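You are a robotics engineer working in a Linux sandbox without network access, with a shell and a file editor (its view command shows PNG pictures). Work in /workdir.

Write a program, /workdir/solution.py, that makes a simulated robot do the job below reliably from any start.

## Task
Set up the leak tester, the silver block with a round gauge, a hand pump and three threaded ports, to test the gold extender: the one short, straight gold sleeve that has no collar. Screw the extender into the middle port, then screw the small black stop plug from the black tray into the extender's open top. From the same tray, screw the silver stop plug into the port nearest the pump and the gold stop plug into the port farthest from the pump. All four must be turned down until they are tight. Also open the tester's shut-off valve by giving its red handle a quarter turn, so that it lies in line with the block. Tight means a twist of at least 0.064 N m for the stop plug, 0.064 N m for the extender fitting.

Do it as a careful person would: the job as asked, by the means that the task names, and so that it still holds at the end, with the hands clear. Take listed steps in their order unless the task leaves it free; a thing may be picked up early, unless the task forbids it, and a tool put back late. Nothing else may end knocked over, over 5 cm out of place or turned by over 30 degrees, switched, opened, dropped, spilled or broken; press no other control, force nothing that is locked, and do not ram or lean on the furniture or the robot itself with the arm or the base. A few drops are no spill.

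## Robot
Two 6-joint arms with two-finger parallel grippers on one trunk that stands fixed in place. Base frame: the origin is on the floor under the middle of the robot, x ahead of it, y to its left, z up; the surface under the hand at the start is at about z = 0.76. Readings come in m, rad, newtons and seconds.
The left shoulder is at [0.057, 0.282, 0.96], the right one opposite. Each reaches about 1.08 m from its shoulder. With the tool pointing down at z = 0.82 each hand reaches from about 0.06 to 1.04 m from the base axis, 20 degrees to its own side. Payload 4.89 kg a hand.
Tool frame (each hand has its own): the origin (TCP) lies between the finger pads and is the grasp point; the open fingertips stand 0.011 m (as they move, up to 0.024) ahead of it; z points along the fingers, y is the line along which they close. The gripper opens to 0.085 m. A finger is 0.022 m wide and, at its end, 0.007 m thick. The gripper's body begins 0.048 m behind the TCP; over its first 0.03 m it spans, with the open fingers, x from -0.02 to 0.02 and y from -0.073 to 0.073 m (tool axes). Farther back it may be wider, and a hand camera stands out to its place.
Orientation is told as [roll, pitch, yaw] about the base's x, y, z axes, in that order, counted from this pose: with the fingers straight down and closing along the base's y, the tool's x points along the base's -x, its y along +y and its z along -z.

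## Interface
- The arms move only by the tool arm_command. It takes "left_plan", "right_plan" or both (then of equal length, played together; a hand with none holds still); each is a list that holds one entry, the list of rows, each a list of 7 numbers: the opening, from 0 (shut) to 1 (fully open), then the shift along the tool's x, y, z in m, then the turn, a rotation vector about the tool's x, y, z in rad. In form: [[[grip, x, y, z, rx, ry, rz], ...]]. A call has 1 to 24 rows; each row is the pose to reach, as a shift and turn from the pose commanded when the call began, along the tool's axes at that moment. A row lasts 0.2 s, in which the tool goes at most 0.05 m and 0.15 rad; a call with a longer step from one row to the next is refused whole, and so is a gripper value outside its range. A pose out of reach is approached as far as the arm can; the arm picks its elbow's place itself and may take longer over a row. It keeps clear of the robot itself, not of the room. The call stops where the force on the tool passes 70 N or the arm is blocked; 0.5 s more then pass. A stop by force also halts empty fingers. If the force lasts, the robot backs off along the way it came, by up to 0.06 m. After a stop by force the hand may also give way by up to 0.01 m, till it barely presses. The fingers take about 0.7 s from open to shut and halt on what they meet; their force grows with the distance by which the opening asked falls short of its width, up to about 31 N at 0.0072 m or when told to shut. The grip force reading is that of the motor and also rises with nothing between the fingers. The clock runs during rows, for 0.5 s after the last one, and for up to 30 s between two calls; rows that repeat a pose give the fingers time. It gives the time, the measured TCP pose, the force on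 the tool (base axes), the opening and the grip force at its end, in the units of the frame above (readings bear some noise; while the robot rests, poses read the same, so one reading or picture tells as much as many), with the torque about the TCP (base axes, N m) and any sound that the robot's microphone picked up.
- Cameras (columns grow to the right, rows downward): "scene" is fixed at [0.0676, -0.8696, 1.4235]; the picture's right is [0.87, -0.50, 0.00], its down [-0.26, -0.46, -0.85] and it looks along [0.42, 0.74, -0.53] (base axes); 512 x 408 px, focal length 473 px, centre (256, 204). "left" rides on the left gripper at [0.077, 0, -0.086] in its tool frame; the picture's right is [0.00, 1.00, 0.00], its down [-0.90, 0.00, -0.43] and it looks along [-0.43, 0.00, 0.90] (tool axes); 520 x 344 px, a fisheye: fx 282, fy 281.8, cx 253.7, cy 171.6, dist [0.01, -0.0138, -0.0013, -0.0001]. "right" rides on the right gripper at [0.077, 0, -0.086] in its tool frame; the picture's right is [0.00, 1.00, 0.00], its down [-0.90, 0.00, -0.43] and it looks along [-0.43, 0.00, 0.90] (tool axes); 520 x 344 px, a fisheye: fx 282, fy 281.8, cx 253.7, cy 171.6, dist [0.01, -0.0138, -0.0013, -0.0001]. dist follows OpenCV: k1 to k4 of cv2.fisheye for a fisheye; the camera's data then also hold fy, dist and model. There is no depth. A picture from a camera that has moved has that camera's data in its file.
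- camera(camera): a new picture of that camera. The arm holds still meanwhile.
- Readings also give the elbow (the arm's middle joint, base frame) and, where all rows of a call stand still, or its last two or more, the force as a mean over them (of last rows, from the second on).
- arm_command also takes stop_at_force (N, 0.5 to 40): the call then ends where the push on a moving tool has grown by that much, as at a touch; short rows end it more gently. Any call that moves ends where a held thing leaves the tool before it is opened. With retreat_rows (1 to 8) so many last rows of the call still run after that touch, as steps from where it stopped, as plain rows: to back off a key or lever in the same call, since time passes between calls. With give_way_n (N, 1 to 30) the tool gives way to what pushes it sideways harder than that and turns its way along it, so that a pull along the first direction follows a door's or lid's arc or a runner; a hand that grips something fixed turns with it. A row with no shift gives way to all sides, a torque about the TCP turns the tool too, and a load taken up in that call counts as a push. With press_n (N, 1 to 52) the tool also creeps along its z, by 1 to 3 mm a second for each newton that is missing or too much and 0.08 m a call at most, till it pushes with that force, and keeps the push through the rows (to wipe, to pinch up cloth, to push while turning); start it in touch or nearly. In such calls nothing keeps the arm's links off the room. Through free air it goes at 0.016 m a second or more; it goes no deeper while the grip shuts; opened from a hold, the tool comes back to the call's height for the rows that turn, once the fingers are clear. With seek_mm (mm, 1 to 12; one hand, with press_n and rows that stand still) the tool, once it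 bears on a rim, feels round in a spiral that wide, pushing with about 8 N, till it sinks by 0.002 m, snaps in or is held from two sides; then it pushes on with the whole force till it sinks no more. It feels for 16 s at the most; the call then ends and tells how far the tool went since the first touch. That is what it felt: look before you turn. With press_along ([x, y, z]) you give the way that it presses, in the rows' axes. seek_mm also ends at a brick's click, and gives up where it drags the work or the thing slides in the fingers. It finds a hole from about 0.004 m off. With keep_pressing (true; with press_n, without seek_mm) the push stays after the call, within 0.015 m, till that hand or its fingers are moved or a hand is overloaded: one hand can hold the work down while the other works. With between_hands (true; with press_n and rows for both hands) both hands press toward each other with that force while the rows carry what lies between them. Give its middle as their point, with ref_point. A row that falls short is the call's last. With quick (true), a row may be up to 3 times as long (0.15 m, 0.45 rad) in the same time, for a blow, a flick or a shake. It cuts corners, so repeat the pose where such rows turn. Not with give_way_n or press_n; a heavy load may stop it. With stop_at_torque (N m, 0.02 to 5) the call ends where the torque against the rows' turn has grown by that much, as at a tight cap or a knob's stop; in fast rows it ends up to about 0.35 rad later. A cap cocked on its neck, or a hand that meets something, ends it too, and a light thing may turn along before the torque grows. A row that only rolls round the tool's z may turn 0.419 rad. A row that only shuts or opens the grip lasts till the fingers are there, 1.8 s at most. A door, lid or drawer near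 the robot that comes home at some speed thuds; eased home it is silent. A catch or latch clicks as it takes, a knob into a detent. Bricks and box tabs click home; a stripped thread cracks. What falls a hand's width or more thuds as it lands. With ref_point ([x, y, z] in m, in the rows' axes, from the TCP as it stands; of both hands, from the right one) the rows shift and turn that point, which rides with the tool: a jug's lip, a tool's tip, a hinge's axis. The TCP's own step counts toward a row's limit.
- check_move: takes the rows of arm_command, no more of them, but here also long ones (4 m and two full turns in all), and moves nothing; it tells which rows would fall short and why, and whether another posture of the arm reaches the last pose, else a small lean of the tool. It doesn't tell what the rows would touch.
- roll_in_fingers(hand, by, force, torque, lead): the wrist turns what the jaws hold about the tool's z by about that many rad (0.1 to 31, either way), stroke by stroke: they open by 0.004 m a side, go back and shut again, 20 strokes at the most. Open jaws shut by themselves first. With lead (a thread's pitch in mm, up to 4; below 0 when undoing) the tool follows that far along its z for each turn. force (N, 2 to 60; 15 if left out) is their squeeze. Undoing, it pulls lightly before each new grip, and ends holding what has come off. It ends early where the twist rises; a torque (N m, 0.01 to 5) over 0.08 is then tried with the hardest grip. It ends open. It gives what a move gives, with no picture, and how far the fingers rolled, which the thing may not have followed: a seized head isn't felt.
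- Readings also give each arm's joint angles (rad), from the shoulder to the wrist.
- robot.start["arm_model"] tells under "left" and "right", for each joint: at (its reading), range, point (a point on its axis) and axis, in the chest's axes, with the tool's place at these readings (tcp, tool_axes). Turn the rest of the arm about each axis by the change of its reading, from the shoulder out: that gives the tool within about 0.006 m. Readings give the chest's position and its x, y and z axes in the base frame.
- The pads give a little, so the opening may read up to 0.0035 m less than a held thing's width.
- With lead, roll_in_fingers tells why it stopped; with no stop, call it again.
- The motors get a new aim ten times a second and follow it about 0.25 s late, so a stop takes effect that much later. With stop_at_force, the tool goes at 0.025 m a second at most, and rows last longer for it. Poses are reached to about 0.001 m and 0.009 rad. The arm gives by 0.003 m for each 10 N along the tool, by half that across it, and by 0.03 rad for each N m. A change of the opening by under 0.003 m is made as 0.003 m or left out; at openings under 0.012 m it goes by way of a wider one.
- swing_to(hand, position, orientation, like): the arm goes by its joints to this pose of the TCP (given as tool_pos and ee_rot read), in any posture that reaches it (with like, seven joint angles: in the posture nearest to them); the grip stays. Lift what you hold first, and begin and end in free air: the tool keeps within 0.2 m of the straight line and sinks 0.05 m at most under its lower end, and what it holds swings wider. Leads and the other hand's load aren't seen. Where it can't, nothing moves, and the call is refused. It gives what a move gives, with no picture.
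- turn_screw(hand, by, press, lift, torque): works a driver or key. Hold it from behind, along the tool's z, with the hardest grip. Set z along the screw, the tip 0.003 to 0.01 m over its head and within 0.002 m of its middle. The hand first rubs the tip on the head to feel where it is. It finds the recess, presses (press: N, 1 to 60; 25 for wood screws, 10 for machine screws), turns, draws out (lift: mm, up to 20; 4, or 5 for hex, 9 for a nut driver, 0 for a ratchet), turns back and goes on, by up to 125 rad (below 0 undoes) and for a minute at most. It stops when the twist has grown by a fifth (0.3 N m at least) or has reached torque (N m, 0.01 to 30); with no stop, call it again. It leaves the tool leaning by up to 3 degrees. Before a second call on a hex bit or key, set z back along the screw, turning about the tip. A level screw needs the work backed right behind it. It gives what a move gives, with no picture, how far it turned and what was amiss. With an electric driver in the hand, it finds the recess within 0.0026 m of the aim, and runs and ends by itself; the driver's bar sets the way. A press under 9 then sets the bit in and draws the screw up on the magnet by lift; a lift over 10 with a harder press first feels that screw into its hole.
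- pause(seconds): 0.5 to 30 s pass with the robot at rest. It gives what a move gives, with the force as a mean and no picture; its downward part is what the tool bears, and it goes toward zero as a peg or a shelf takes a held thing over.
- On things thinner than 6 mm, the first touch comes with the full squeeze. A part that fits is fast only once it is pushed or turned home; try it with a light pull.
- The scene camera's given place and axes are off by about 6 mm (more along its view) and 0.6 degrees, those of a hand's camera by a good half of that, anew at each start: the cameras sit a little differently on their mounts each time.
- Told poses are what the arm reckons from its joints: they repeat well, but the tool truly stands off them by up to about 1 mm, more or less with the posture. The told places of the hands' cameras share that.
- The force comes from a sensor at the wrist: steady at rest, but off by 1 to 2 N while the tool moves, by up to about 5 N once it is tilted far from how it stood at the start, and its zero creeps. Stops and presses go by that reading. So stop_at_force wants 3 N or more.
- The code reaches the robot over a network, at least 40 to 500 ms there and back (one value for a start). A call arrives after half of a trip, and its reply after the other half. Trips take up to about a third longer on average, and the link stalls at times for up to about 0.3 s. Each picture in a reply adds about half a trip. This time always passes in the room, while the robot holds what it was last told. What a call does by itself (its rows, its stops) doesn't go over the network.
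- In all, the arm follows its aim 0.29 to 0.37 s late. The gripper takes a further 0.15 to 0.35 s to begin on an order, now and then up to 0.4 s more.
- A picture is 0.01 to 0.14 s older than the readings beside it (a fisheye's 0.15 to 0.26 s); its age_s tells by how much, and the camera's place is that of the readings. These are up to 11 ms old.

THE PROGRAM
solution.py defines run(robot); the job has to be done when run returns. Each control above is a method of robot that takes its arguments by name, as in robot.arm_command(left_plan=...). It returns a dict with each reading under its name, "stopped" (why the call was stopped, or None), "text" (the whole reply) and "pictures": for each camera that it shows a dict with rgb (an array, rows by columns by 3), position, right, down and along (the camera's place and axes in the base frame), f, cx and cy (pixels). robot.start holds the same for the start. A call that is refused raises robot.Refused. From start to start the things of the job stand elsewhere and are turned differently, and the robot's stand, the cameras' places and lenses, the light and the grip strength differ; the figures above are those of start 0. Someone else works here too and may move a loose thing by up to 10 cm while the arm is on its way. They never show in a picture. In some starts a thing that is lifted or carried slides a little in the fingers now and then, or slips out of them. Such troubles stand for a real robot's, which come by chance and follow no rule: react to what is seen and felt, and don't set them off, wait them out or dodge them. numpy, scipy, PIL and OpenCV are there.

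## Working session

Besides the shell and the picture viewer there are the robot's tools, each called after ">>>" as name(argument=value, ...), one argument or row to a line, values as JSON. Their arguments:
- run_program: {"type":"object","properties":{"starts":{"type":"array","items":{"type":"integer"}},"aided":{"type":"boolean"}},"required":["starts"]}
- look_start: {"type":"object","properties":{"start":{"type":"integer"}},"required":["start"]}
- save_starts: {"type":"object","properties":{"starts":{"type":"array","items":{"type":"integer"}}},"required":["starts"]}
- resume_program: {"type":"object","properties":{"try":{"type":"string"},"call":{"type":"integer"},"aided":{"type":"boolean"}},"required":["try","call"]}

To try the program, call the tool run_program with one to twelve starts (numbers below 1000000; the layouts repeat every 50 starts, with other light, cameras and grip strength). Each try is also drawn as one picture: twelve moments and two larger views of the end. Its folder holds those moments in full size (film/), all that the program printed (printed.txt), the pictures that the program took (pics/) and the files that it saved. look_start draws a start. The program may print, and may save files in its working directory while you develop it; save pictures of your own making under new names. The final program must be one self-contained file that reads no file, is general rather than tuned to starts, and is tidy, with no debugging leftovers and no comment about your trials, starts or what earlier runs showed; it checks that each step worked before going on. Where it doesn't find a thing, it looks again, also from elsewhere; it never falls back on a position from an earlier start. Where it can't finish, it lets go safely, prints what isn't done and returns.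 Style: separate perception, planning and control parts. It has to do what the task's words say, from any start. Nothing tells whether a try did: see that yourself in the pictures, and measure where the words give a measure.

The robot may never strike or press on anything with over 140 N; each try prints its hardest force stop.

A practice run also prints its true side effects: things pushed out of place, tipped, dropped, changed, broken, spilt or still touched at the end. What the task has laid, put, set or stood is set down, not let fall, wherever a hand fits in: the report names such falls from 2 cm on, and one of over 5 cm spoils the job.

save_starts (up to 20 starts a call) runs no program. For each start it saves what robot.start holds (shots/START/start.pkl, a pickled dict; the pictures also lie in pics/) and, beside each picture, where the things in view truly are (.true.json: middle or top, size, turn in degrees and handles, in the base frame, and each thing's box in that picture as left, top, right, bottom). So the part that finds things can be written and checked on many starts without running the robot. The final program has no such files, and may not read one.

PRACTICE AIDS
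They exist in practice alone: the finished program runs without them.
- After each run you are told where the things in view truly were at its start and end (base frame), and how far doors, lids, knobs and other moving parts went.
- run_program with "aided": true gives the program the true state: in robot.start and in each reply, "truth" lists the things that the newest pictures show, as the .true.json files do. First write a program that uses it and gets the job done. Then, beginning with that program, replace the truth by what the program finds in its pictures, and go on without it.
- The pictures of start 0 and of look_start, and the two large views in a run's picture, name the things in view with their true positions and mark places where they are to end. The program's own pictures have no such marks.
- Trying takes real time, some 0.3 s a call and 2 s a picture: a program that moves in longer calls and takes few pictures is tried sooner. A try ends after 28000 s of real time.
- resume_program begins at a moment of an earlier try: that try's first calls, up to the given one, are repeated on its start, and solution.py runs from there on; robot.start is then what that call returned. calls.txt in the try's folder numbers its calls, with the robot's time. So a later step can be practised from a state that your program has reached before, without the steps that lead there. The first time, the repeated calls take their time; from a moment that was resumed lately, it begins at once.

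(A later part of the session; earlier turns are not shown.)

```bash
            if angle is not None and angle < np.radians(7):
                return
            if angle is None or overshoot is None:
                raise Trouble("the valve's handle is not seen in line with the block")
            push_valve(arm, self.tester, overshoot)

    def let_go(self):
        """Sets down what a hand still holds, in front of the tester, and lifts the hands."""
        for arm in self.arms:
            if arm.load:
                if on_tester(self.tester, arm.place, 0.02):
                    arm.rise(arm.place[2] + 0.005)
                    arm.move(self.tester.at(LANE, self.tester.local(arm.place)[1], arm.place[2]))
                set_down(arm, TABLE)
            arm.rise(LOOK_HEIGHT)

    def attempt(self, step):
        """Does a step, afresh after each trouble; gives the last trouble if it never works."""
        for _ in range(ATTEMPTS):
            try:
                self.let_go()
                step()
                return None
            except (Trouble, self.left.robot.Refused) as trouble:
                print(f"Trouble: {trouble}.")
                last = trouble
        return last

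    def run(self):
        extender_top = PORT_TOP + EXTENDER.height - THREAD_LENGTH
        steps = [
            ("find the leak tester", self.search_tester),
            ("screw the extender into the middle port", lambda: self.fit(EXTENDER, MIDDLE_PORT, PORT_TOP)),
            ("screw the black plug into the extender", lambda: self.fit(BLACK_PLUG, MIDDLE_PORT, extender_top)),
            ("screw the silver plug in near the pump", lambda: self.fit(SILVER_PLUG, PUMP_PORT, PORT_TOP)),
            ("screw the gold plug in far from the pump", lambda: self.fit(GOLD_PLUG, FAR_PORT, PORT_TOP)),
            ("open the shut-off valve", self.open_valve),
        ]
        while steps and self.attempt(steps[0][1]) is None:
            print(f"Done: {steps.pop(0)[0]}.")
        for name, _ in steps:
            print(f"Not done: {name}.")
        self.attempt(lambda: [self.park(arm) for arm in self.arms])


def run(robot):
    Job(robot).run()
EOF
cat > dev/wrap.py <<'EOF'


# ---------------- development wrapper (not part of the program) ----------------
import pickle as _pk, sys as _sys, time as _time, traceback as _tb
_LOG, _META, _TRUTH = [], [], {}
def _stack():
    f, names = _sys._getframe(2), []
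    while f:
        n = f.f_code.co_name
        if n not in ('play', '<lambda>', 'attempt', 'run', '_run', '<module>', 'call', '<listcomp>', 'inner') and f.f_globals is globals(): names.append(n)
        f = f.f_back
    return '<'.join(names[:3])
class _Spy:
    def __init__(s, robot): s._r, s.start, s.Refused, s.n = robot, robot.start, robot.Refused, 0; s.side = 'left'
    def __getattr__(s, name):
        def call(**kw):
            r = getattr(s._r, name)(**kw); s.n += 1
            for k in ('left', 'right'):
                if k + '_plan' in kw or kw.get('camera') == k: s.side = k
            k = s.side
            line = '%d %s %s' % (s.n, k[0].upper(), _stack())
            if k + '_tool_pos' in r:
                line += ' t%.1f p%s r%s F%s Tz%s w%s f%s' % (r['time'], r[k + '_tool_pos'], r[k + '_ee_rot'], r[k + '_force'], r[k + '_wrist_torque'][2], r[k + '_width'], r[k + '_finger_force'])
            extra = [l for l in r['text'].split('\n') if l and not l.startswith(('left_', 'right_', 'time', 'chest', 'truth')) and 'joints allow' not in l]
            if name != 'camera': line += ' ' + ' | '.join(extra)[:200]
            now = {}
            for t in r.get('truth') or []:
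                if t['name'] in ('extender fitting', 'stop plug', 'shut-off valve', 'plug tray'):
                    key = (t['name'][:4], *t['centre'], t.get('yaw', t.get('now')), t.get('tilt'))
                    if key not in _TRUTH: _TRUTH[key] = 1; line += ' T%s' % (key,)
            _LOG.append(line.replace(', ', ','))
            return r
        return call
_init = View.__init__
def _spy_init(self, picture, tcp, tool, opening, mount):
    _init(self, picture, tcp, tool, opening, mount)
    p = dict(picture); p['png'] = cv2.imencode('.png', np.asarray(p.pop('rgb'), np.uint8))[1]
    _META.append(dict(p, tcp=np.array(tcp), R=tool, width=opening, mount=mount, tag=_stack(), call=_spy.n))
    _LOG.append('   picture %d' % (len(_META) - 1))
View.__init__ = _spy_init
def _short(x):
    if isinstance(x, np.ndarray): return np.round(x, 4).tolist() if x.size < 8 else 'array%s' % (x.shape,)
    if isinstance(x, Frame): return ('Frame', _short(x.xy), round(float(x.yaw), 3))
    if isinstance(x, Part): return x.name
    if isinstance(x, dict): return {_short(k): _short(v) for k, v in x.items()}
    if isinstance(x, (list, tuple)): return [_short(v) for v in x[:5]]
    if isinstance(x, (float, np.floating)): return round(float(x), 4)
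    if hasattr(x, '__dataclass_fields__'): return _short(vars(x))
    return x
def _watch(name):
    f = globals()[name]
    def inner(*a, **k):
        t = _time.process_time(); r = f(*a, **k)
        _LOG.append('   %s -> %s (%.1fs)' % (name, _short(r), _time.process_time() - t)); return r
    globals()[name] = inner
for _n in 'fit_mount spot_tester measure_tester shows_pump spot_tray measure_tray gold_spots find_extender find_plugs pinpoint plan_grasp choose_spot handle_angle start_thread tighten find_strays held_pose'.split():
    if _n in globals(): _watch(_n)
_print = print
def print(*a):
    _LOG.append('## ' + ' '.join(map(str, a))); _print('[%d]' % _spy.n, *a)
_run = run
def run(robot):
    global _spy
    _spy = _Spy(robot)
    try: _run(_spy)
    except Exception: _print(_tb.format_exc())
    finally:
        open('log.txt', 'w').write('\n'.join(_LOG) + '\n'); _pk.dump(_META, open('views.pkl', 'wb'))
EOF
cat > dev/build.sh <<'EOF'
cat dev/sol.py $1 dev/wrap.py > solution.py && python3 -c "import ast;ast.parse(open('solution.py').read())"
EOF
sh dev/build.sh
cat > dev/t_sol.py <<'EOF'
import sys,time; sys.path.insert(0,'dev')
from ds import *; from sol import *; import sol
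D=load(); M=pickle.load(open('dev/mounts.pkl','rb'))
V=lambda p,m=np.zeros(6): View(p,p['tcp'],p['R'],p['width'],m)
ms=sol.match_stencils; last=[0]
def spy(*a):
    r=ms(*a); last[0]=r[0]; return r
sol.match_stencils=spy
f=lambda r,c:'%.1f '%last[0]+('-' if r is None else '%s %.0f'%(np.round((r.xy-c[:2])*1e3).astype(int),np.degrees(r.yaw)))
for s,d in D.items():
    P=d['Rs0']['P']; Y=np.array(thing(d,'plug tray')['centre']); E=np.array(thing(d,'extender fitting')['centre'])+[0,0,.01]
    print(s,'tester',*[f'| {tag} '+f(spot_tester(V(d[tag])),P) for tag in ('Ls0','Ls1','Rs0','Lt0') if tag in d])
    v=V(d['Lt0']); t=measure_tester(v,spot_tester(v),PORTS,.018)
    v=V(d['Lc0'],M[s,'L']); tr=measure_tray(v,spot_tray(v)); pl=find_plugs(v,tr)
    print('   ',f(t,P),shows_pump(V(d['Lt0']),t),np.degrees(handle_angle(V(d['Lt0'],M[s,'L']),Frame(P[:2],0))).round(),{k.name[:4]:np.round(plan_grasp(p,tray_obstacles(tr,pl,k)),4).tolist() for k,p in pl.items()},
       tr.local(free_place_in_tray(tr,pl,SILVER_PLUG)).round(3),
       [find_extender(V(d[t],M[s,'R']),np.append(d[t]['tcp'][:2],.78),.11) is not None for t in ('Rc0','Rd0','Rd1')],np.round(plan_grasp(E,things_beside([V(d[t],M[s,'R']) for t in ('Rc0','Rc1')],E)),4))
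EOF
python3 dev/t_sol.py
```

```text
/dev/vda        252G  1.9G   80G   3% /
second test port 1 [0. 0.] [0. 0.] 0.801
first test port 1 [0.   0.05] [0.   0.05] 0.801
third test port 1 [ 0.   -0.05] [ 0.   -0.05] 0.801
0 tester | Ls0 5.2 [-2 -3] 0 | Rs0 2.3 [  9 -35] 0 | Lt0 4.0 [2 0] 5
    0.1 [ 0 -3] 0 True 89.0 {'gold': [-1.4137, 0.008], 'silv': [1.2566, 0.005], 'blac': [0.2094, -0.0]} [ 0.008 -0.004] [True, False, True] [0.    0.008]
6 tester | Ls0 3.9 [3 1] 0 | Rs0 1.2 - | Lt0 3.9 [6 0] 5
    0.1 [ 1 -3] 0 True 91.0 {'gold': [-1.4137, 0.008], 'silv': [1.2043, 0.0048], 'blac': [0.1571, 0.0002]} [ 0.008 -0.002] [True, False, False] [0.    0.008]
9 tester | Ls0 4.1 [-3 -5] 0 | Ls1 4.6 [-3 -1] 0 | Rs0 1.3 - | Lt0 4.5 [-6  4] 0
    0.1 [-4  0] -0 True 89.0 {'gold': [-1.4137, 0.008], 'silv': [1.2043, 0.0047], 'blac': [0.1571, 0.0001]} [ 0.008 -0.002] [True, False, True] [0.    0.008]
11 tester | Ls0 3.9 [-6  1] 0 | Rs0 1.2 - | Lt0 4.2 [-3  4] 0
    0.1 [-2  1] -0 True 91.0 {'gold': [-1.4137, 0.008], 'silv': [1.2566, 0.0051], 'blac': [0.1571, -0.0003]} [ 0.008 -0.004] [True, False, False] [0.    0.008]
15 tester | Ls0 4.0 [-3 -1] 0 | Rs0 1.2 - | Lt0 3.8 [-2 -4] 0
    0.2 [ 0 -3] -0 True 89.0 {'gold': [-1.3614, 0.008], 'silv': [1.2566, 0.005], 'blac': [0.1571, 0.0002]} [ 0.008 -0.002] [True, False, False] [0.    0.008]
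20 tester | Ls0 4.6 [ -5 -47] 0 | Ls1 4.1 [-5  2] 0 | Rs0 1.1 - | Lt0 3.7 [-6  0] 0
    0.1 [-2 -2] -0 True 87.0 {'gold': [-1.4137, 0.008], 'silv': [1.2566, 0.005], 'blac': [0.1571, 0.0002]} [ 0.008 -0.004] [True, True, False] [0.    0.008]
25 tester | Ls0 1.5 - | Ls1 2.7 [-2 -3] 0 | Rs0 1.4 - | Lt0 3.8 [6 4] 5
    0.1 [1 0] 0 True 90.0 {'gold': [-1.4137, 0.008], 'silv': [1.2043, 0.0048], 'blac': [0.1571, 0.0001]} [ 0.008 -0.004] [True, False, False] [0.    0.008]
27 tester | Ls0 4.4 [-2 -1] 0 | Rs0 1.2 - | Lt0 4.2 [2 0] 0
    0.1 [-1 -2] -0 True 89.0 {'gold': [-1.4137, 0.008], 'silv': [1.2566, 0.0051], 'blac': [0.1571, 0.0001]} [ 0.008 -0.004] [True, True, False] [-0.3142  0.0061]
29 tester | Ls0 4.2 [-8  4] 0 | Rs0 1.3 - | Lt0 4.5 [-11   4] 0
    0.1 [-7  1] 0 True 90.0 {'gold': [-1.4137, 0.008], 'silv': [1.2566, 0.0051], 'blac': [0.1571, -0.0003]} [ 0.008 -0.004] [True, False, False] [-0.1047  0.008 ]
32 tester | Ls0 4.6 [-3 -5] 0 | Ls1 4.2 [-3  0] 0 | Rs0 1.3 - | Lt0 4.0 [2 0] 0
    0.1 [-1  0] -0 True 92.0 {'gold': [-1.3614, 0.008], 'silv': [1.2043, 0.0048], 'blac': [0.1571, 0.0001]} [ 0.008 -0.004] [True, True, False] [0.0524 0.0037]
35 tester | Ls0 4.2 [-3 -1] 0 | Rs0 1.3 - | Lt0 4.2 [-2  4] 0
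    0.1 [-3  0] 0 True 92.0 {'silv': [1.2043, 0.0053], 'gold': [-1.4137, 0.008], 'blac': [0.1571, -0.0003]} [ 0.008 -0.004] [True, False, False] [0.    0.008]
39 tester | Ls0 4.5 [-3  2] 0 | Rs0 2.1 [ -5 -35] 0 | Lt0 3.8 [-3  0] 0
    0.1 [-2 -2] 0 True 91.0 {'silv': [1.2043, 0.0047], 'gold': [-1.4137, 0.008], 'blac': [0.2094, -0.0]} [ 0.008 -0.004] [True, False, False] [0.    0.008]
```

>>> run_program(
  starts=[1,0,9,20],
  aided=true,
)

```text
start 1: the program ran to its end; ended at 763 s after 349 calls; force stops 0; side effects: none; picture: runs/013_start1/film.png
truly, at the start (base frame, m): second test port middle [0.545, 0.155, 0.796], turned -90.0 degrees; extender fitting middle [0.523, -0.272, 0.77], turned 70.0 degrees; first test port middle [0.545, 0.201, 0.796], turned -90.0 degrees; third test port middle [0.545, 0.109, 0.796], turned -90.0 degrees; shut-off valve middle [0.583, 0.235, 0.809], turned to 90.0 degrees (shut 0.0, open 90.0); air pump plunger middle [0.583, 0.273, 0.92], slid to -0.0 (shut 0.0, open 0.05); elbow fitting swivel middle [0.566, -0.154, 0.769], turned to -0.0 degrees (shut 0.0, open 360.0); elbow fitting swivel middle [0.566, -0.174, 0.769], turned to -0.0 degrees (shut 0.0, open 360.0); elbow fitting middle [0.581, -0.156, 0.769], turned -90.0 degrees; elbow fitting middle [0.581, -0.175, 0.769], turned -90.0 degrees; elbow fitting swivel middle [0.568, -0.194, 0.769], turned to -0.0 degrees (shut 0.0, open 360.0); poly bag middle [0.569, -0.118, 0.77], turned -90.0 degrees; elbow fitting middle [0.583, -0.195, 0.769], turned -88.0 degrees; elbow fitting swivel middle [0.604, -0.152, 0.769], turned to -0.0 degrees (shut 0.0, open 360.0); elbow fitting swivel middle [0.604, -0.171, 0.769], turned to 0.0 degrees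 (shut 0.0, open 360.0); elbow fitting middle [0.619, -0.152, 0.77], turned -45.0 degrees
truly, at the end (base frame, m): second test port middle [0.545, 0.155, 0.796], turned -90.0 degrees; extender fitting middle [0.545, 0.155, 0.806], turned 93.0 degrees; first test port middle [0.545, 0.201, 0.796], turned -90.0 degrees; third test port middle [0.545, 0.109, 0.796], turned -90.0 degrees; shut-off valve middle [0.583, 0.235, 0.809], turned to 90.0 degrees (shut 0.0, open 90.0); zip bag middle [0.567, -0.542, 0.766], turned -91.0 degrees; zip bag middle [0.588, -0.58, 0.765], turned -90.0 degrees; fitting collar middle [0.553, -0.443, 0.776], turned -90.0 degrees; zip bag middle [0.606, -0.559, 0.77], turned -94.0 degrees; zip bag middle [0.583, -0.606, 0.764], turned -90.0 degrees; barbed fitting middle [0.553, -0.443, 0.771], turned -90.0 degrees; zip bag middle [0.587, -0.496, 0.764], turned -90.0 degrees; used elbow fitting swivel middle [0.553, 0.706, 0.773], turned to -0.0 degrees (shut 0.0, open 360.0); zip bag middle [0.607, -0.542, 0.766], turned -90.0 degrees; fitting collar middle [0.545, -0.415, 0.774], turned -18.0 degrees; radiator middle [0.575, 0.444, 0.778], turned -87.0 degrees
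truly, parts that move: shut-off valve turns from 0 (shut) to 90 (open) degrees: 90 at the start, 90 to 90 on the way, 90 at the end; air pump plunger slides from 0 (shut) to 50 (open) mm: -0 at the start, -0 to -0 on the way, -0 at the end; elbow fitting swivel turns from 0 (shut) to 360 (open) degrees: -0 at the start, -0 to -0 on the way, -0 at the end; elbow fitting swivel turns from 0 (shut) to 360 (open) degrees: -0 at the start, -0 to -0 on the way, -0 at the end; elbow fitting swivel turns from 0 (shut) to 360 (open) degrees: -0 at the start, -0 to -0 on the way, -0 at the end; elbow fitting swivel turns from 0 (shut) to 360 (open) degrees: -0 at the start, -0 to -0 on the way, -0 at the end; elbow fitting swivel turns from 0 (shut) to 360 (open) degrees: 0 at the start, 0 to 0 on the way, 0 at the end; vent button slides from 0 (shut) to 3 (open) mm: -0 at the start, -0 to -0 on the way, -0 at the end
[5] Done: find the leak tester.
[96] Done: screw the extender into the middle port.
[174] Done: screw the black plug into the extender.
[234] Trouble: the thread of the silver stop plug did not catch.
[235] Trouble: the left arm fell short of a pose.
[237] Trouble: the silver stop plug slipped out of the fingers.
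[273] Trouble: the leak tester was not found.
[310] Trouble: the leak tester was not found.
[347] Trouble: the leak tester was not found.
[347] Not done: screw the silver plug in near the pump.
[347] Not done: screw the gold plug in far from the pump.
[347] Not done: open the shut-off valve.

start 0: the program ran to its end; ended at 766 s after 309 calls; force stops 0; side effects: none; picture: runs/013_start0/film.png
truly, at the start (base frame, m): second test port middle [0.545, 0.105, 0.796], turned -90.0 degrees; extender fitting middle [0.52, -0.508, 0.77], turned 77.0 degrees; first test port middle [0.545, 0.151, 0.796], turned -90.0 degrees; third test port middle [0.545, 0.059, 0.796], turned -90.0 degrees; shut-off valve middle [0.583, 0.185, 0.809], turned to 90.0 degrees (shut 0.0, open 90.0); air pump plunger middle [0.583, 0.223, 0.92], slid to -0.0 (shut 0.0, open 0.05); reservoir cap middle [0.78, 0.395, 0.946], turned -90.0 degrees; bottle cap middle [0.82, 0.185, 0.943], turned -102.0 degrees; elbow fitting middle [0.619, -0.221, 0.77], turned -67.0 degrees; elbow fitting middle [0.625, -0.242, 0.77], turned -56.0 degrees; elbow fitting middle [0.619, -0.202, 0.77], turned -45.0 degrees; bottle cap middle [0.84, 0.28, 0.943], turned -80.0 degrees; elbow fitting swivel middle [0.604, -0.221, 0.769], turned to 0.0 degrees (shut 0.0, open 360.0); elbow fitting swivel middle [0.609, -0.241, 0.769], turned to 0.0 degrees (shut 0.0, open 360.0); elbow fitting swivel middle [0.604, -0.202, 0.769], turned to -0.0 degrees (shut 0.0, open 360.0); elbow fitting middle [0.625, -0.263, 0.77], turned 32.0 degrees
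truly, at the end (base frame, m): second test port middle [0.545, 0.105, 0.796], turned -90.0 degrees; extender fitting middle [0.545, 0.105, 0.806], turned 97.0 degrees; first test port middle [0.545, 0.151, 0.796], turned -90.0 degrees; third test port middle [0.545, 0.059, 0.796], turned -90.0 degrees; shut-off valve middle [0.583, 0.185, 0.809], turned to 4.0 degrees (shut 0.0, open 90.0); fitting collar middle [0.553, -0.493, 0.776], turned -90.0 degrees; zip bag middle [0.567, -0.592, 0.766], turned -91.0 degrees; fitting collar middle [0.545, -0.465, 0.774], turned -18.0 degrees; barbed fitting middle [0.553, -0.493, 0.771], turned -90.0 degrees; used elbow fitting swivel middle [0.553, 0.656, 0.773], turned to -0.0 degrees (shut 0.0, open 360.0); hose fitting middle [0.545, -0.465, 0.769], turned -18.0 degrees; zip bag middle [0.588, -0.63, 0.765], turned -90.0 degrees; used elbow fitting middle [0.568, 0.657, 0.772], turned -84.0 degrees; zip bag middle [0.587, -0.546, 0.764], turned -90.0 degrees; fitting collar middle [0.544, -0.437, 0.774], turned -16.0 degrees; zip bag middle [0.606, -0.609, 0.77], turned -94.0 degrees
truly, parts that move: shut-off valve turns from 0 (shut) to 90 (open) degrees: 90 at the start, 4 to 90 on the way, 4 at the end; air pump plunger slides from 0 (shut) to 50 (open) mm: -0 at the start, -0 to -0 on the way, -0 at the end; elbow fitting swivel turns from 0 (shut) to 360 (open) degrees: 0 at the start, 0 to 0 on the way, 0 at the end; elbow fitting swivel turns from 0 (shut) to 360 (open) degrees: 0 at the start, 0 to 0 on the way, 0 at the end; elbow fitting swivel turns from 0 (shut) to 360 (open) degrees: -0 at the start, -0 to -0 on the way, -0 at the end; vent button slides from 0 (shut) to 3 (open) mm: -0 at the start, -0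 to -0 on the way, -0 at the end; used elbow fitting swivel turns from 0 (shut) to 360 (open) degrees: -0 at the start, -0 to -0 on the way, -0 at the end; elbow fitting swivel turns from 0 (shut) to 360 (open) degrees: -0 at the start, -0 to -0 on the way, -0 at the end
[5] Done: find the leak tester.
[108] Done: screw the extender into the middle port.
[189] Done: screw the black plug into the extender.
[244] Done: screw the silver plug in near the pump.
[295] Done: screw the gold plug in far from the pump.
[307] Done: open the shut-off valve.

start 9: the program ran to its end; ended at 277 s after 142 calls; force stops 2, the hardest at 70 N; side effects: none; picture: runs/013_start9/film.png
truly, at the start (base frame, m): second test port middle [0.795, 0.155, 0.796], turned -90.0 degrees; extender fitting middle [0.807, -0.307, 0.77], turned 127.0 degrees; first test port middle [0.795, 0.201, 0.796], turned -90.0 degrees; third test port middle [0.795, 0.109, 0.796], turned -90.0 degrees; shut-off valve middle [0.833, 0.235, 0.809], turned to 90.0 degrees (shut 0.0, open 90.0); air pump plunger middle [0.833, 0.273, 0.92], slid to -0.0 (shut 0.0, open 0.05); elbow fitting swivel middle [0.816, -0.174, 0.769], turned to -0.0 degrees (shut 0.0, open 360.0); elbow fitting swivel middle [0.818, -0.194, 0.769], turned to -0.0 degrees (shut 0.0, open 360.0); stop plug middle [0.647, 0.011, 0.769], turned -37.0 degrees; elbow fitting swivel middle [0.816, -0.154, 0.769], turned to -0.0 degrees (shut 0.0, open 360.0); elbow fitting middle [0.831, -0.175, 0.769], turned -90.0 degrees; elbow fitting middle [0.833, -0.195, 0.769], turned -88.0 degrees; elbow fitting middle [0.831, -0.156, 0.769], turned -90.0 degrees; poly bag middle [0.819, -0.118, 0.77], turned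 -90.0 degrees; stop plug middle [0.645, 0.09, 0.769], turned -9.0 degrees; fitting collar middle [0.796, -0.364, 0.774], turned 74.0 degrees
truly, at the end (base frame, m): second test port middle [0.795, 0.155, 0.796], turned -90.0 degrees; extender fitting middle [0.795, 0.155, 0.81], turned 131.0 degrees; first test port middle [0.795, 0.201, 0.796], turned -90.0 degrees; third test port middle [0.795, 0.109, 0.796], turned -90.0 degrees; shut-off valve middle [0.833, 0.235, 0.809], turned to 90.0 degrees (shut 0.0, open 90.0)
truly, parts that move: shut-off valve turns from 0 (shut) to 90 (open) degrees: 90 at the start, 90 to 90 on the way, 90 at the end; air pump plunger slides from 0 (shut) to 50 (open) mm: -0 at the start, -0 to -0 on the way, -0 at the end; elbow fitting swivel turns from 0 (shut) to 360 (open) degrees: -0 at the start, -0 to -0 on the way, -0 at the end; elbow fitting swivel turns from 0 (shut) to 360 (open) degrees: -0 at the start, -0 to -0 on the way, -0 at the end; elbow fitting swivel turns from 0 (shut) to 360 (open) degrees: -0 at the start, -0 to -0 on the way, -0 at the end; vent button slides from 0 (shut) to 3 (open) mm: -0 at the start, -0 to -0 on the way, -0 at the end; elbow fitting swivel turns from 0 (shut) to 360 (open) degrees: -0 at the start, -0 to -0 on the way, 0 at the end; elbow fitting swivel turns from 0 (shut) to 360 (open) degrees: 0 at the start, 0 to 0 on the way, 0 at the end
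[5] Done: find the leak tester.
[123] Trouble: the thread of the gold extender did not catch.
[124] Trouble: the left arm fell short of a pose.
[127] Trouble: the left arm was stopped: None.
[130] Trouble: the left arm was stopped: None.
[133] Trouble: the gold extender slipped out of the fingers.
[140] Trouble: the left arm fell short of a pose.
[140] Not done: screw the extender into the middle port.
[140] Not done: screw the black plug into the extender.
[140] Not done: screw the silver plug in near the pump.
[140] Not done: screw the gold plug in far from the pump.
[140] Not done: open the shut-off valve.

start 20: the program ran to its end; ended at 1316 s after 775 calls; force stops 0; side effects: none; picture: runs/013_start20/film.png
truly, at the start (base frame, m): second test port middle [0.745, 0.105, 0.796], turned -90.0 degrees; extender fitting middle [0.733, -0.248, 0.77], turned -43.0 degrees; first test port middle [0.745, 0.151, 0.796], turned -90.0 degrees; third test port middle [0.745, 0.059, 0.796], turned -90.0 degrees; shut-off valve middle [0.783, 0.185, 0.809], turned to 90.0 degrees (shut 0.0, open 90.0); air pump plunger middle [0.783, 0.223, 0.92], slid to -0.0 (shut 0.0, open 0.05); stop plug middle [0.597, -0.039, 0.769], turned -37.0 degrees; plug tray middle [0.6, 0.0, 0.767], turned -90.0 degrees; stop plug middle [0.579, 0.02, 0.769], turned -72.0 degrees; stop plug middle [0.595, 0.04, 0.769], turned -9.0 degrees; elbow fitting swivel middle [0.766, -0.204, 0.769], turned to -0.0 degrees (shut 0.0, open 360.0); poly bag middle [0.78, -0.118, 0.769], turned -90.0 degrees; elbow fitting swivel middle [0.766, -0.224, 0.769], turned to -0.0 degrees (shut 0.0, open 360.0); poly bag middle [0.769, -0.168, 0.77], turned -90.0 degrees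; elbow fitting swivel middle [0.768, -0.244, 0.769], turned to -0.0 degrees (shut 0.0, open 360.0); radiator middle [0.775, 0.394, 0.778], turned -87.0 degrees
truly, at the end (base frame, m): second test port middle [0.745, 0.105, 0.796], turned -90.0 degrees; extender fitting middle [0.745, 0.105, 0.806], turned -20.0 degrees; first test port middle [0.745, 0.151, 0.796], turned -90.0 degrees; third test port middle [0.745, 0.059, 0.796], turned -90.0 degrees; shut-off valve middle [0.783, 0.185, 0.809], turned to 90.0 degrees (shut 0.0, open 90.0)
truly, parts that move: shut-off valve turns from 0 (shut) to 90 (open) degrees: 90 at the start, 90 to 90 on the way, 90 at the end; air pump plunger slides from 0 (shut) to 50 (open) mm: -0 at the start, -0 to -0 on the way, -0 at the end; elbow fitting swivel turns from 0 (shut) to 360 (open) degrees: -0 at the start, -0 to -0 on the way, -0 at the end; elbow fitting swivel turns from 0 (shut) to 360 (open) degrees: -0 at the start, -0 to -0 on the way, -0 at the end; elbow fitting swivel turns from 0 (shut) to 360 (open) degrees: -0 at the start, -0 to -0 on the way, -0 at the end; vent button slides from 0 (shut) to 3 (open) mm: -0 at the start, -0 to -0 on the way, -0 at the end; elbow fitting swivel turns from 0 (shut) to 360 (open) degrees: -0 at the start, -0 to -0 on the way, -0 at the end; elbow fitting swivel turns from 0 (shut) to 360 (open) degrees: 0 at the start, 0 to 0 on the way, 0 at the end
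[5] Done: find the leak tester.
[101] Done: screw the extender into the middle port.
[102] Trouble: the right arm fell short of a pose.
[104] Trouble: the right arm fell short of a pose.
[218] Done: screw the black plug into the extender.
[312] Done: screw the silver plug in near the pump.
[372] Trouble: the thread of the gold stop plug did not catch.
[457] Trouble: the gold stop plug was not found.
[531] Trouble: the gold stop plug was not found.
[610] Trouble: the gold stop plug was not found.
[693] Trouble: the gold stop plug was not found.
[772] Trouble: the gold stop plug was not found.
[772] Not done: screw the gold plug in far from the pump.
[772] Not done: open the shut-off valve.
```

```bash
cd /workdir
cat > dev/lg.sh <<'EOF'
# usage: lg.sh run from to [grep]
awk -v a=$2 -v b=$3 '/^[0-9]+ /{n=$1} n>=a&&n<=b' runs/$1/log.txt | grep -v '^   picture' | grep -E "${4:-.}" | cut -c1-${5:-230}
EOF
sh dev/lg.sh 013_start1 174 200; grep fit_mount runs/013*/log.txt
```

```text
174 L move<rise<fit t414.6 p[0.545,0.1551,0.875] r[-0.004,-0.004,-0.242] F[0.0,0.1,-0.1] Tz0.01 w0.0264 f0.1 
## Done: screw the black plug into the extender.
175 L move<travel<look_at t416.4 p[0.5348,0.1547,0.8753] r[-0.002,-0.003,0.009] F[0.8,0.0,0.0] Tz-0.01 w0.0848 f0.0 
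176 L look<look_at<sight_tester
   measure_tester -> ('Frame', [0.544, 0.1549], 0.008) (0.0s)
177 L move<travel<look_at t419.9 p[0.399,0.0503,0.8554] r[-0.002,0.0,0.0] F[0.4,-0.2,0.5] Tz0.01 w0.0848 f0.0 
178 L look<look_at<sight_plugs
   spot_tray -> ('Frame', [0.3991, 0.0506], 0.0) (0.0s)
   measure_tray -> ('Frame', [0.3986, 0.0506], 0.0) (0.1s)
   find_plugs -> {'silver stop plug': [0.4086, 0.0461, 0.775], 'gold stop plug': [0.3961, 0.0116, 0.775]} (0.1s)
   plan_grasp -> [-0.2094, 0.008] (0.0s)
   plan_grasp -> [-0.2094, 0.008] (0.0s)
179 L move<travel<pick t422.8 p[0.4087,0.046,0.8137] r[-0.002,0.0,-0.206] F[0.3,-0.3,0.2] Tz0.01 w0.024 f0.0 
180 L look<pick<fetch_plug
   pinpoint -> [0.4086, 0.0466, 0.775] (0.0s)
181 L move<grasp<pick t425.0 p[0.4087,0.046,0.8138] r[-0.002,0.0,-0.206] F[0.2,-0.3,0.1] Tz0.02 w0.024 f0.1 
182 L probe<grasp<pick t428.1 p[0.409,0.0459,0.7909] r[-0.002,0.0,-0.206] F[0.0,0.2,0.6] Tz0.0 w0.024 f0.1 
183 L grip<grasp<pick t429.7 p[0.409,0.0459,0.791] r[-0.002,0.0,-0.206] F[0.1,0.1,0.7] Tz0.01 w0.018 f34.7  T('stop',0.409,0.045,0.769,-87.0,1)
184 L move<rise<carry t432.0 p[0.4087,0.0467,0.8363] r[-0.002,0.0,-0.206] F[0.3,-0.3,-0.4] Tz-0.01 w0.018 f34.5  T('stop',0.409,0.046,0.814,-87.0,1)
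185 L move<travel<carry t435.5 p[0.5437,0.2007,0.8359] r[-0.002,0.004,0.41] F[0.0,-0.3,0.0] Tz-0.01 w0.0172 f35.4  T('stop',0.544,0.2,0.812,-66.0,0)
186 L move<start_thread<fit t437.2 p[0.544,0.2007,0.8317] r[-0.002,0.004,0.41] F[0.5,-0.1,0.1] Tz0.01 w0.0172 f34.9  T('stop',0.544,0.2,0.808,-66.0,0)
187 L feel<start_thread<fit t438.6 p[0.544,0.2007,0.8318] r[-0.002,0.004,0.41] F[0.5,0.0,0.1] Tz0.01 w0.0172 f35.2 
188 L probe<start_thread<fit t440.4 p[0.5444,0.2011,0.83] r[-0.002,0.004,0.41] F[0.6,-0.4,0.5] Tz0.0 w0.0172 f34.9 stopped in row 5 (left hand): the force on the tool changed by as much as was asked; the commanded pose now lies on
189 L roll<start_thread<fit t443.6 p[0.5444,0.2012,0.8299] r[0.0,0.003,-0.394] F[0.3,2.7,3.4] Tz0.01 w0.0172 f34.8  T('stop',0.545,0.201,0.806,-112.0,0)
190 L move<start_thread<fit t445.3 p[0.5444,0.2012,0.8299] r[0.0,0.003,-0.396] F[1.5,2.3,-1.7] Tz0.01 w0.0172 f35.0 
191 L feel<start_thread<fit t446.7 p[0.5444,0.2012,0.8299] r[0.0,0.003,-0.396] F[1.4,2.3,-1.5] Tz0.01 w0.0172 f34.5 
   start_thread -> False (0.0s)
192 L move<rise<fit t448.3 p[0.5444,0.2012,0.8299] r[0.0,0.002,-0.394] F[7.2,1.2,-12.2] Tz0.0 w0.0172 f34.5 
193 L move<start_thread<fit t451.0 p[0.5445,0.201,0.8301] r[0.004,0.005,0.409] F[-5.8,-0.1,-5.0] Tz-0.01 w0.0172 f34.5 
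194 L feel<start_thread<fit t452.4 p[0.5445,0.201,0.8301] r[0.004,0.007,0.408] F[-5.9,0.0,-5.1] Tz-0.01 w0.0172 f35.0 
195 L probe<start_thread<fit t454.3 p[0.5445,0.201,0.8301] r[0.003,0.005,0.408] F[-4.4,-0.2,-0.6] Tz0.0 w0.0172 f34.6 stopped in row 5 (left hand): the force on the tool changed by as much as was asked; the commanded pose now lies
196 L roll<start_thread<fit t457.6 p[0.5444,0.2012,0.8299] r[0.002,0.002,-0.386] F[-5.5,0.3,4.8] Tz0.02 w0.0172 f35.2 
197 L move<start_thread<fit t459.2 p[0.5444,0.2012,0.8299] r[0.0,0.002,-0.386] F[-3.5,-0.2,-2.9] Tz0.02 w0.0172 f34.3 
198 L feel<start_thread<fit t460.6 p[0.5444,0.2012,0.8299] r[0.0,0.002,-0.386] F[-3.4,-0.1,-2.9] Tz0.02 w0.0172 f34.8 
   start_thread -> False (0.0s)
199 L move<rise<fit t462.2 p[0.5444,0.2013,0.8299] r[0.0,0.002,-0.387] F[-2.5,-1.0,-13.4] Tz0.03 w0.0172 f35.2 
200 L move<start_thread<fit t464.9 p[0.5445,0.2011,0.8301] r[0.0,0.005,0.409] F[-1.3,-3.4,-6.7] Tz-0.02 w0.0172 f34.8 
runs/013_start0/log.txt:   fit_mount -> [0.0009, -0.0008, 0.0013, -0.0016, -0.0024, 0.0008] (2.2s)
runs/013_start0/log.txt:   fit_mount -> [0.0014, -0.0013, 0.0159, -0.0036, -0.0021, 0.0032] (2.0s)
runs/013_start1/log.txt:   fit_mount -> [0.0017, 0.0024, 0.0091, 0.0009, -0.0037, 0.004] (2.4s)
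runs/013_start20/log.txt:   fit_mount -> [-0.0001, -0.0012, -0.0013, -0.005, 0.0021, 0.0023] (2.5s)
runs/013_start20/log.txt:   fit_mount -> [0.0003, -0.0013, 0.0041, -0.0098, -0.0001, -0.005] (2.3s)
runs/013_start9/log.txt:   fit_mount -> [-0.0021, 0.0031, -0.0037, -0.0069, 0.0067, -0.0015] (2.4s)
runs/013_start9/log.txt:   fit_mount -> [0.0006, 0.0022, 0.0005, -0.0039, 0.0023, -0.009] (2.4s)
```

```bash
cd /workdir && sh dev/lg.sh 013_start9 72 94;  sh dev/lg.sh 013_start9 123 140
```

```text
72 L grip<grasp<pick t146.7 p[0.627,-0.0783,0.7929] r[0.002,-0.003,-0.002] F[0.5,-0.6,0.1] Tz0.01 w0.0168 f39.9  T('exte',0.628,-0.079,0.77,126.0,0)
73 L move<rise<carry t149.0 p[0.6272,-0.0785,0.8419] r[0.002,-0.003,-0.002] F[0.3,-0.4,-1.2] Tz-0.02 w0.0168 f39.5  T('exte',0.628,-0.079,0.819,126.0,0)
74 L move<travel<carry t153.2 p[0.7941,0.1552,0.8431] r[0.002,-0.002,0.396] F[0.1,-0.1,-0.1] Tz-0.02 w0.0168 f40.0  T('exte',0.795,0.155,0.82,149.0,0)
75 L move<start_thread<fit t154.7 p[0.794,0.155,0.8389] r[0.002,-0.002,0.396] F[-0.5,-0.8,-0.1] Tz0.0 w0.0168 f39.3  T('exte',0.795,0.155,0.816,149.0,0)
76 L feel<start_thread<fit t155.9 p[0.7941,0.155,0.839] r[0.002,-0.002,0.396] F[-0.5,-0.5,0.0] Tz-0.01 w0.0168 f39.4 
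77 L probe<start_thread<fit t158.3 p[0.7939,0.155,0.834] r[0.002,0.0,0.396] F[0.0,-0.4,0.2] Tz0.0 w0.0168 f39.8 stopped in row 8 (left hand): the force on the tool changed by as much as was asked; the commanded pose now lies on th
78 L roll<start_thread<fit t161.4 p[0.7941,0.1563,0.8337] r[0.003,0.003,-0.401] F[-2.2,3.7,2.2] Tz0.02 w0.0168 f40.1  T('exte',0.795,0.155,0.81,101.0,0)
79 L move<start_thread<fit t163.0 p[0.7941,0.1562,0.8337] r[0.005,0.005,-0.403] F[-1.9,2.9,-1.0] Tz0.01 w0.0168 f40.0 
80 L feel<start_thread<fit t164.2 p[0.7941,0.1562,0.8337] r[0.007,0.005,-0.403] F[-1.8,2.5,-1.6] Tz0.01 w0.0168 f39.4 
   start_thread -> False (0.0s)
81 L move<rise<fit t165.7 p[0.7941,0.1562,0.8338] r[0.005,0.005,-0.403] F[0.6,2.4,-9.7] Tz0.02 w0.0168 f40.0  T('exte',0.795,0.155,0.81,100.0,0)
82 L move<start_thread<fit t168.3 p[0.7941,0.1551,0.834] r[0.003,0.003,0.4] F[-5.9,0.7,-8.6] Tz0.01 w0.0168 f39.9  T('exte',0.795,0.155,0.811,146.0,0)
83 L feel<start_thread<fit t169.5 p[0.794,0.1551,0.834] r[0.003,0.003,0.4] F[-6.0,0.6,-8.4] Tz0.01 w0.0168 f40.4  T('exte',0.795,0.155,0.811,145.0,0)
84 L probe<start_thread<fit t171.4 p[0.7941,0.1551,0.834] r[0.002,0.004,0.402] F[-5.8,0.8,-1.3] Tz-0.01 w0.0168 f39.4 stopped in row 6 (left hand): the force on the tool changed by as much as was asked; the commanded pose now lies
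85 L roll<start_thread<fit t174.5 p[0.7943,0.1563,0.8336] r[0.002,0.005,-0.401] F[-8.1,4.4,3.3] Tz0.01 w0.0168 f39.3  T('exte',0.795,0.155,0.81,99.0,0)
86 L move<start_thread<fit t176.1 p[0.7943,0.1563,0.8337] r[0.002,0.005,-0.403] F[-6.1,3.2,-3.2] Tz0.0 w0.0168 f40.1 
87 L feel<start_thread<fit t177.3 p[0.7943,0.1563,0.8337] r[0.002,0.005,-0.403] F[-6.4,3.1,-3.0] Tz0.01 w0.0168 f39.6 
   start_thread -> False (0.0s)
88 L move<rise<fit t178.8 p[0.7943,0.1563,0.8337] r[0.002,0.005,-0.403] F[-5.1,2.9,-8.6] Tz0.02 w0.0168 f40.5 
89 L move<start_thread<fit t181.4 p[0.7945,0.1552,0.8342] r[0.002,0.016,0.398] F[-13.5,-3.2,-5.4] Tz0.0 w0.0168 f40.0  T('exte',0.795,0.155,0.81,144.0,0)
90 L feel<start_thread<fit t182.6 p[0.7945,0.1552,0.8342] r[0.004,0.016,0.398] F[-13.2,-3.6,-5.1] Tz-0.01 w0.0168 f39.3 
91 L probe<start_thread<fit t184.4 p[0.7945,0.1552,0.8342] r[0.002,0.016,0.4] F[-1.6,0.7,-0.8] Tz0.01 w0.0168 f39.1 stopped in row 5 (left hand): the force on the tool changed by as much as was asked; the commanded pose now lies o
92 L roll<start_thread<fit t187.7 p[0.7944,0.1563,0.8338] r[-0.005,0.016,-0.402] F[-2.6,2.3,4.6] Tz0.0 w0.0168 f39.6  T('exte',0.795,0.155,0.81,98.0,0)
93 L move<start_thread<fit t189.2 p[0.7944,0.1563,0.8338] r[-0.007,0.014,-0.403] F[-1.4,2.3,-1.5] Tz0.0 w0.0168 f39.6 
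94 L feel<start_thread<fit t190.4 p[0.7944,0.1563,0.8338] r[-0.007,0.014,-0.403] F[-1.6,3.0,-2.0] Tz0.0 w0.0168 f39.6 
   start_thread -> False (0.0s)
123 L move<rise<fit t245.5 p[0.7948,0.1562,0.8339] r[-0.003,0.025,-0.396] F[-8.2,6.9,-8.6] Tz0.0 w0.0164 f40.2 
## Trouble: the thread of the gold extender did not catch.
124 L move<rise<let_go t247.0 p[0.7948,0.1562,0.834] r[-0.005,0.025,-0.396] F[-2.3,5.0,-18.7] Tz0.01 w0.0164 f39.7 
## Trouble: the left arm fell short of a pose.
125 L move<rise<let_go t248.5 p[0.795,0.1562,0.8358] r[-0.007,0.023,-0.396] F[-0.5,4.8,-25.4] Tz-0.02 w0.0164 f39.4 
126 L move<let_go t249.7 p[0.7915,0.1572,0.8364] r[0.009,-0.018,-0.389] F[2.8,-0.7,-8.6] Tz0.0 w0.0168 f39.7 stops so far: 1,the hardest at 70 N | stopped in row 3 (left hand): the force on the tool passed its limit at 70 N (the r
127 L feel<move<let_go t251.0 p[0.7915,0.1572,0.8364] r[0.009,-0.018,-0.389] F[3.0,-0.6,-8.4] Tz0.02 w0.0168 f39.6 stops so far: 1,the hardest at 70 N
## Trouble: the left arm was stopped: None.
128 L move<rise<let_go t252.5 p[0.7915,0.1572,0.8365] r[0.007,-0.016,-0.389] F[5.2,-1.0,-16.7] Tz0.02 w0.0168 f39.7 stops so far: 1,the hardest at 70 N
129 L move<let_go t253.7 p[0.7875,0.1587,0.8389] r[0.017,-0.035,-0.382] F[1.3,0.9,-5.2] Tz0.02 w0.0164 f39.6 stops so far: 2,the hardest at 70 N | stopped in row 3 (left hand): the force on the tool passed its limit at 70 N (the r
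130 L feel<move<let_go t254.9 p[0.7875,0.1586,0.8389] r[0.017,-0.035,-0.384] F[1.7,1.6,-4.5] Tz0.03 w0.0164 f39.6 stops so far: 2,the hardest at 70 N
## Trouble: the left arm was stopped: None.
131 L move<rise<let_go t256.4 p[0.7876,0.1586,0.8389] r[0.016,-0.033,-0.384] F[3.5,0.8,-13.2] Tz0.04 w0.0164 f39.6 stops so far: 2,the hardest at 70 N
132 L move<let_go t257.8 p[0.7248,0.1582,0.8432] r[0.015,-0.038,-0.386] F[0.3,-0.9,-0.7] Tz-0.01 w0.0 f28.5 stops so far: 2,the hardest at 70 N | stopped in row 3 (left hand): the held thing left the tool; the commanded pose is no
133 L feel<move<let_go t259.1 p[0.7247,0.1583,0.843] r[0.014,-0.035,-0.386] F[0.5,-0.9,-0.1] Tz-0.01 w0.0 f28.8 stops so far: 2,the hardest at 70 N
## Trouble: the gold extender slipped out of the fingers.
134 L move<rise<let_go t260.6 p[0.7244,0.1583,0.8751] r[0.014,-0.035,-0.386] F[0.0,-1.0,-0.9] Tz0.0 w0.0 f28.2 stops so far: 2,the hardest at 70 N
135 L move<travel<look_at t263.3 p[0.6278,-0.0798,0.8732] r[-0.005,-0.021,0.005] F[0.0,-0.2,-1.0] Tz0.0 w0.0852 f0.0 stops so far: 2,the hardest at 70 N
136 L look<look_at<sight_extender
   find_extender -> None (0.1s)
137 L move<travel<look_at t266.6 p[0.628,-0.0798,0.8732] r[-0.012,-0.014,0.899] F[0.1,-0.6,0.1] Tz0.0 w0.0852 f0.1 stops so far: 2,the hardest at 70 N
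138 L look<look_at<sight_extender
   find_extender -> None (0.1s)
139 L move<rise<travel t269.4 p[0.624,-0.0794,1.0583] r[-0.012,-0.014,0.899] F[0.2,-0.7,-0.8] Tz-0.01 w0.0852 f0.0 stops so far: 2,the hardest at 70 N
140 L move<travel<park t274.3 p[0.3937,0.5653,1.0521] r[-0.002,-0.021,0.003] F[0.0,-1.1,0.0] Tz0.0 w0.0852 f0.1 stops so far: 2,the hardest at 70 N
## Trouble: the left arm fell short of a pose.
## Not done: screw the extender into the middle port.
## Not done: screw the black plug into the extender.
## Not done: screw the silver plug in near the pump.
## Not done: screw the gold plug in far from the pump.
## Not done: open the shut-off valve.
```

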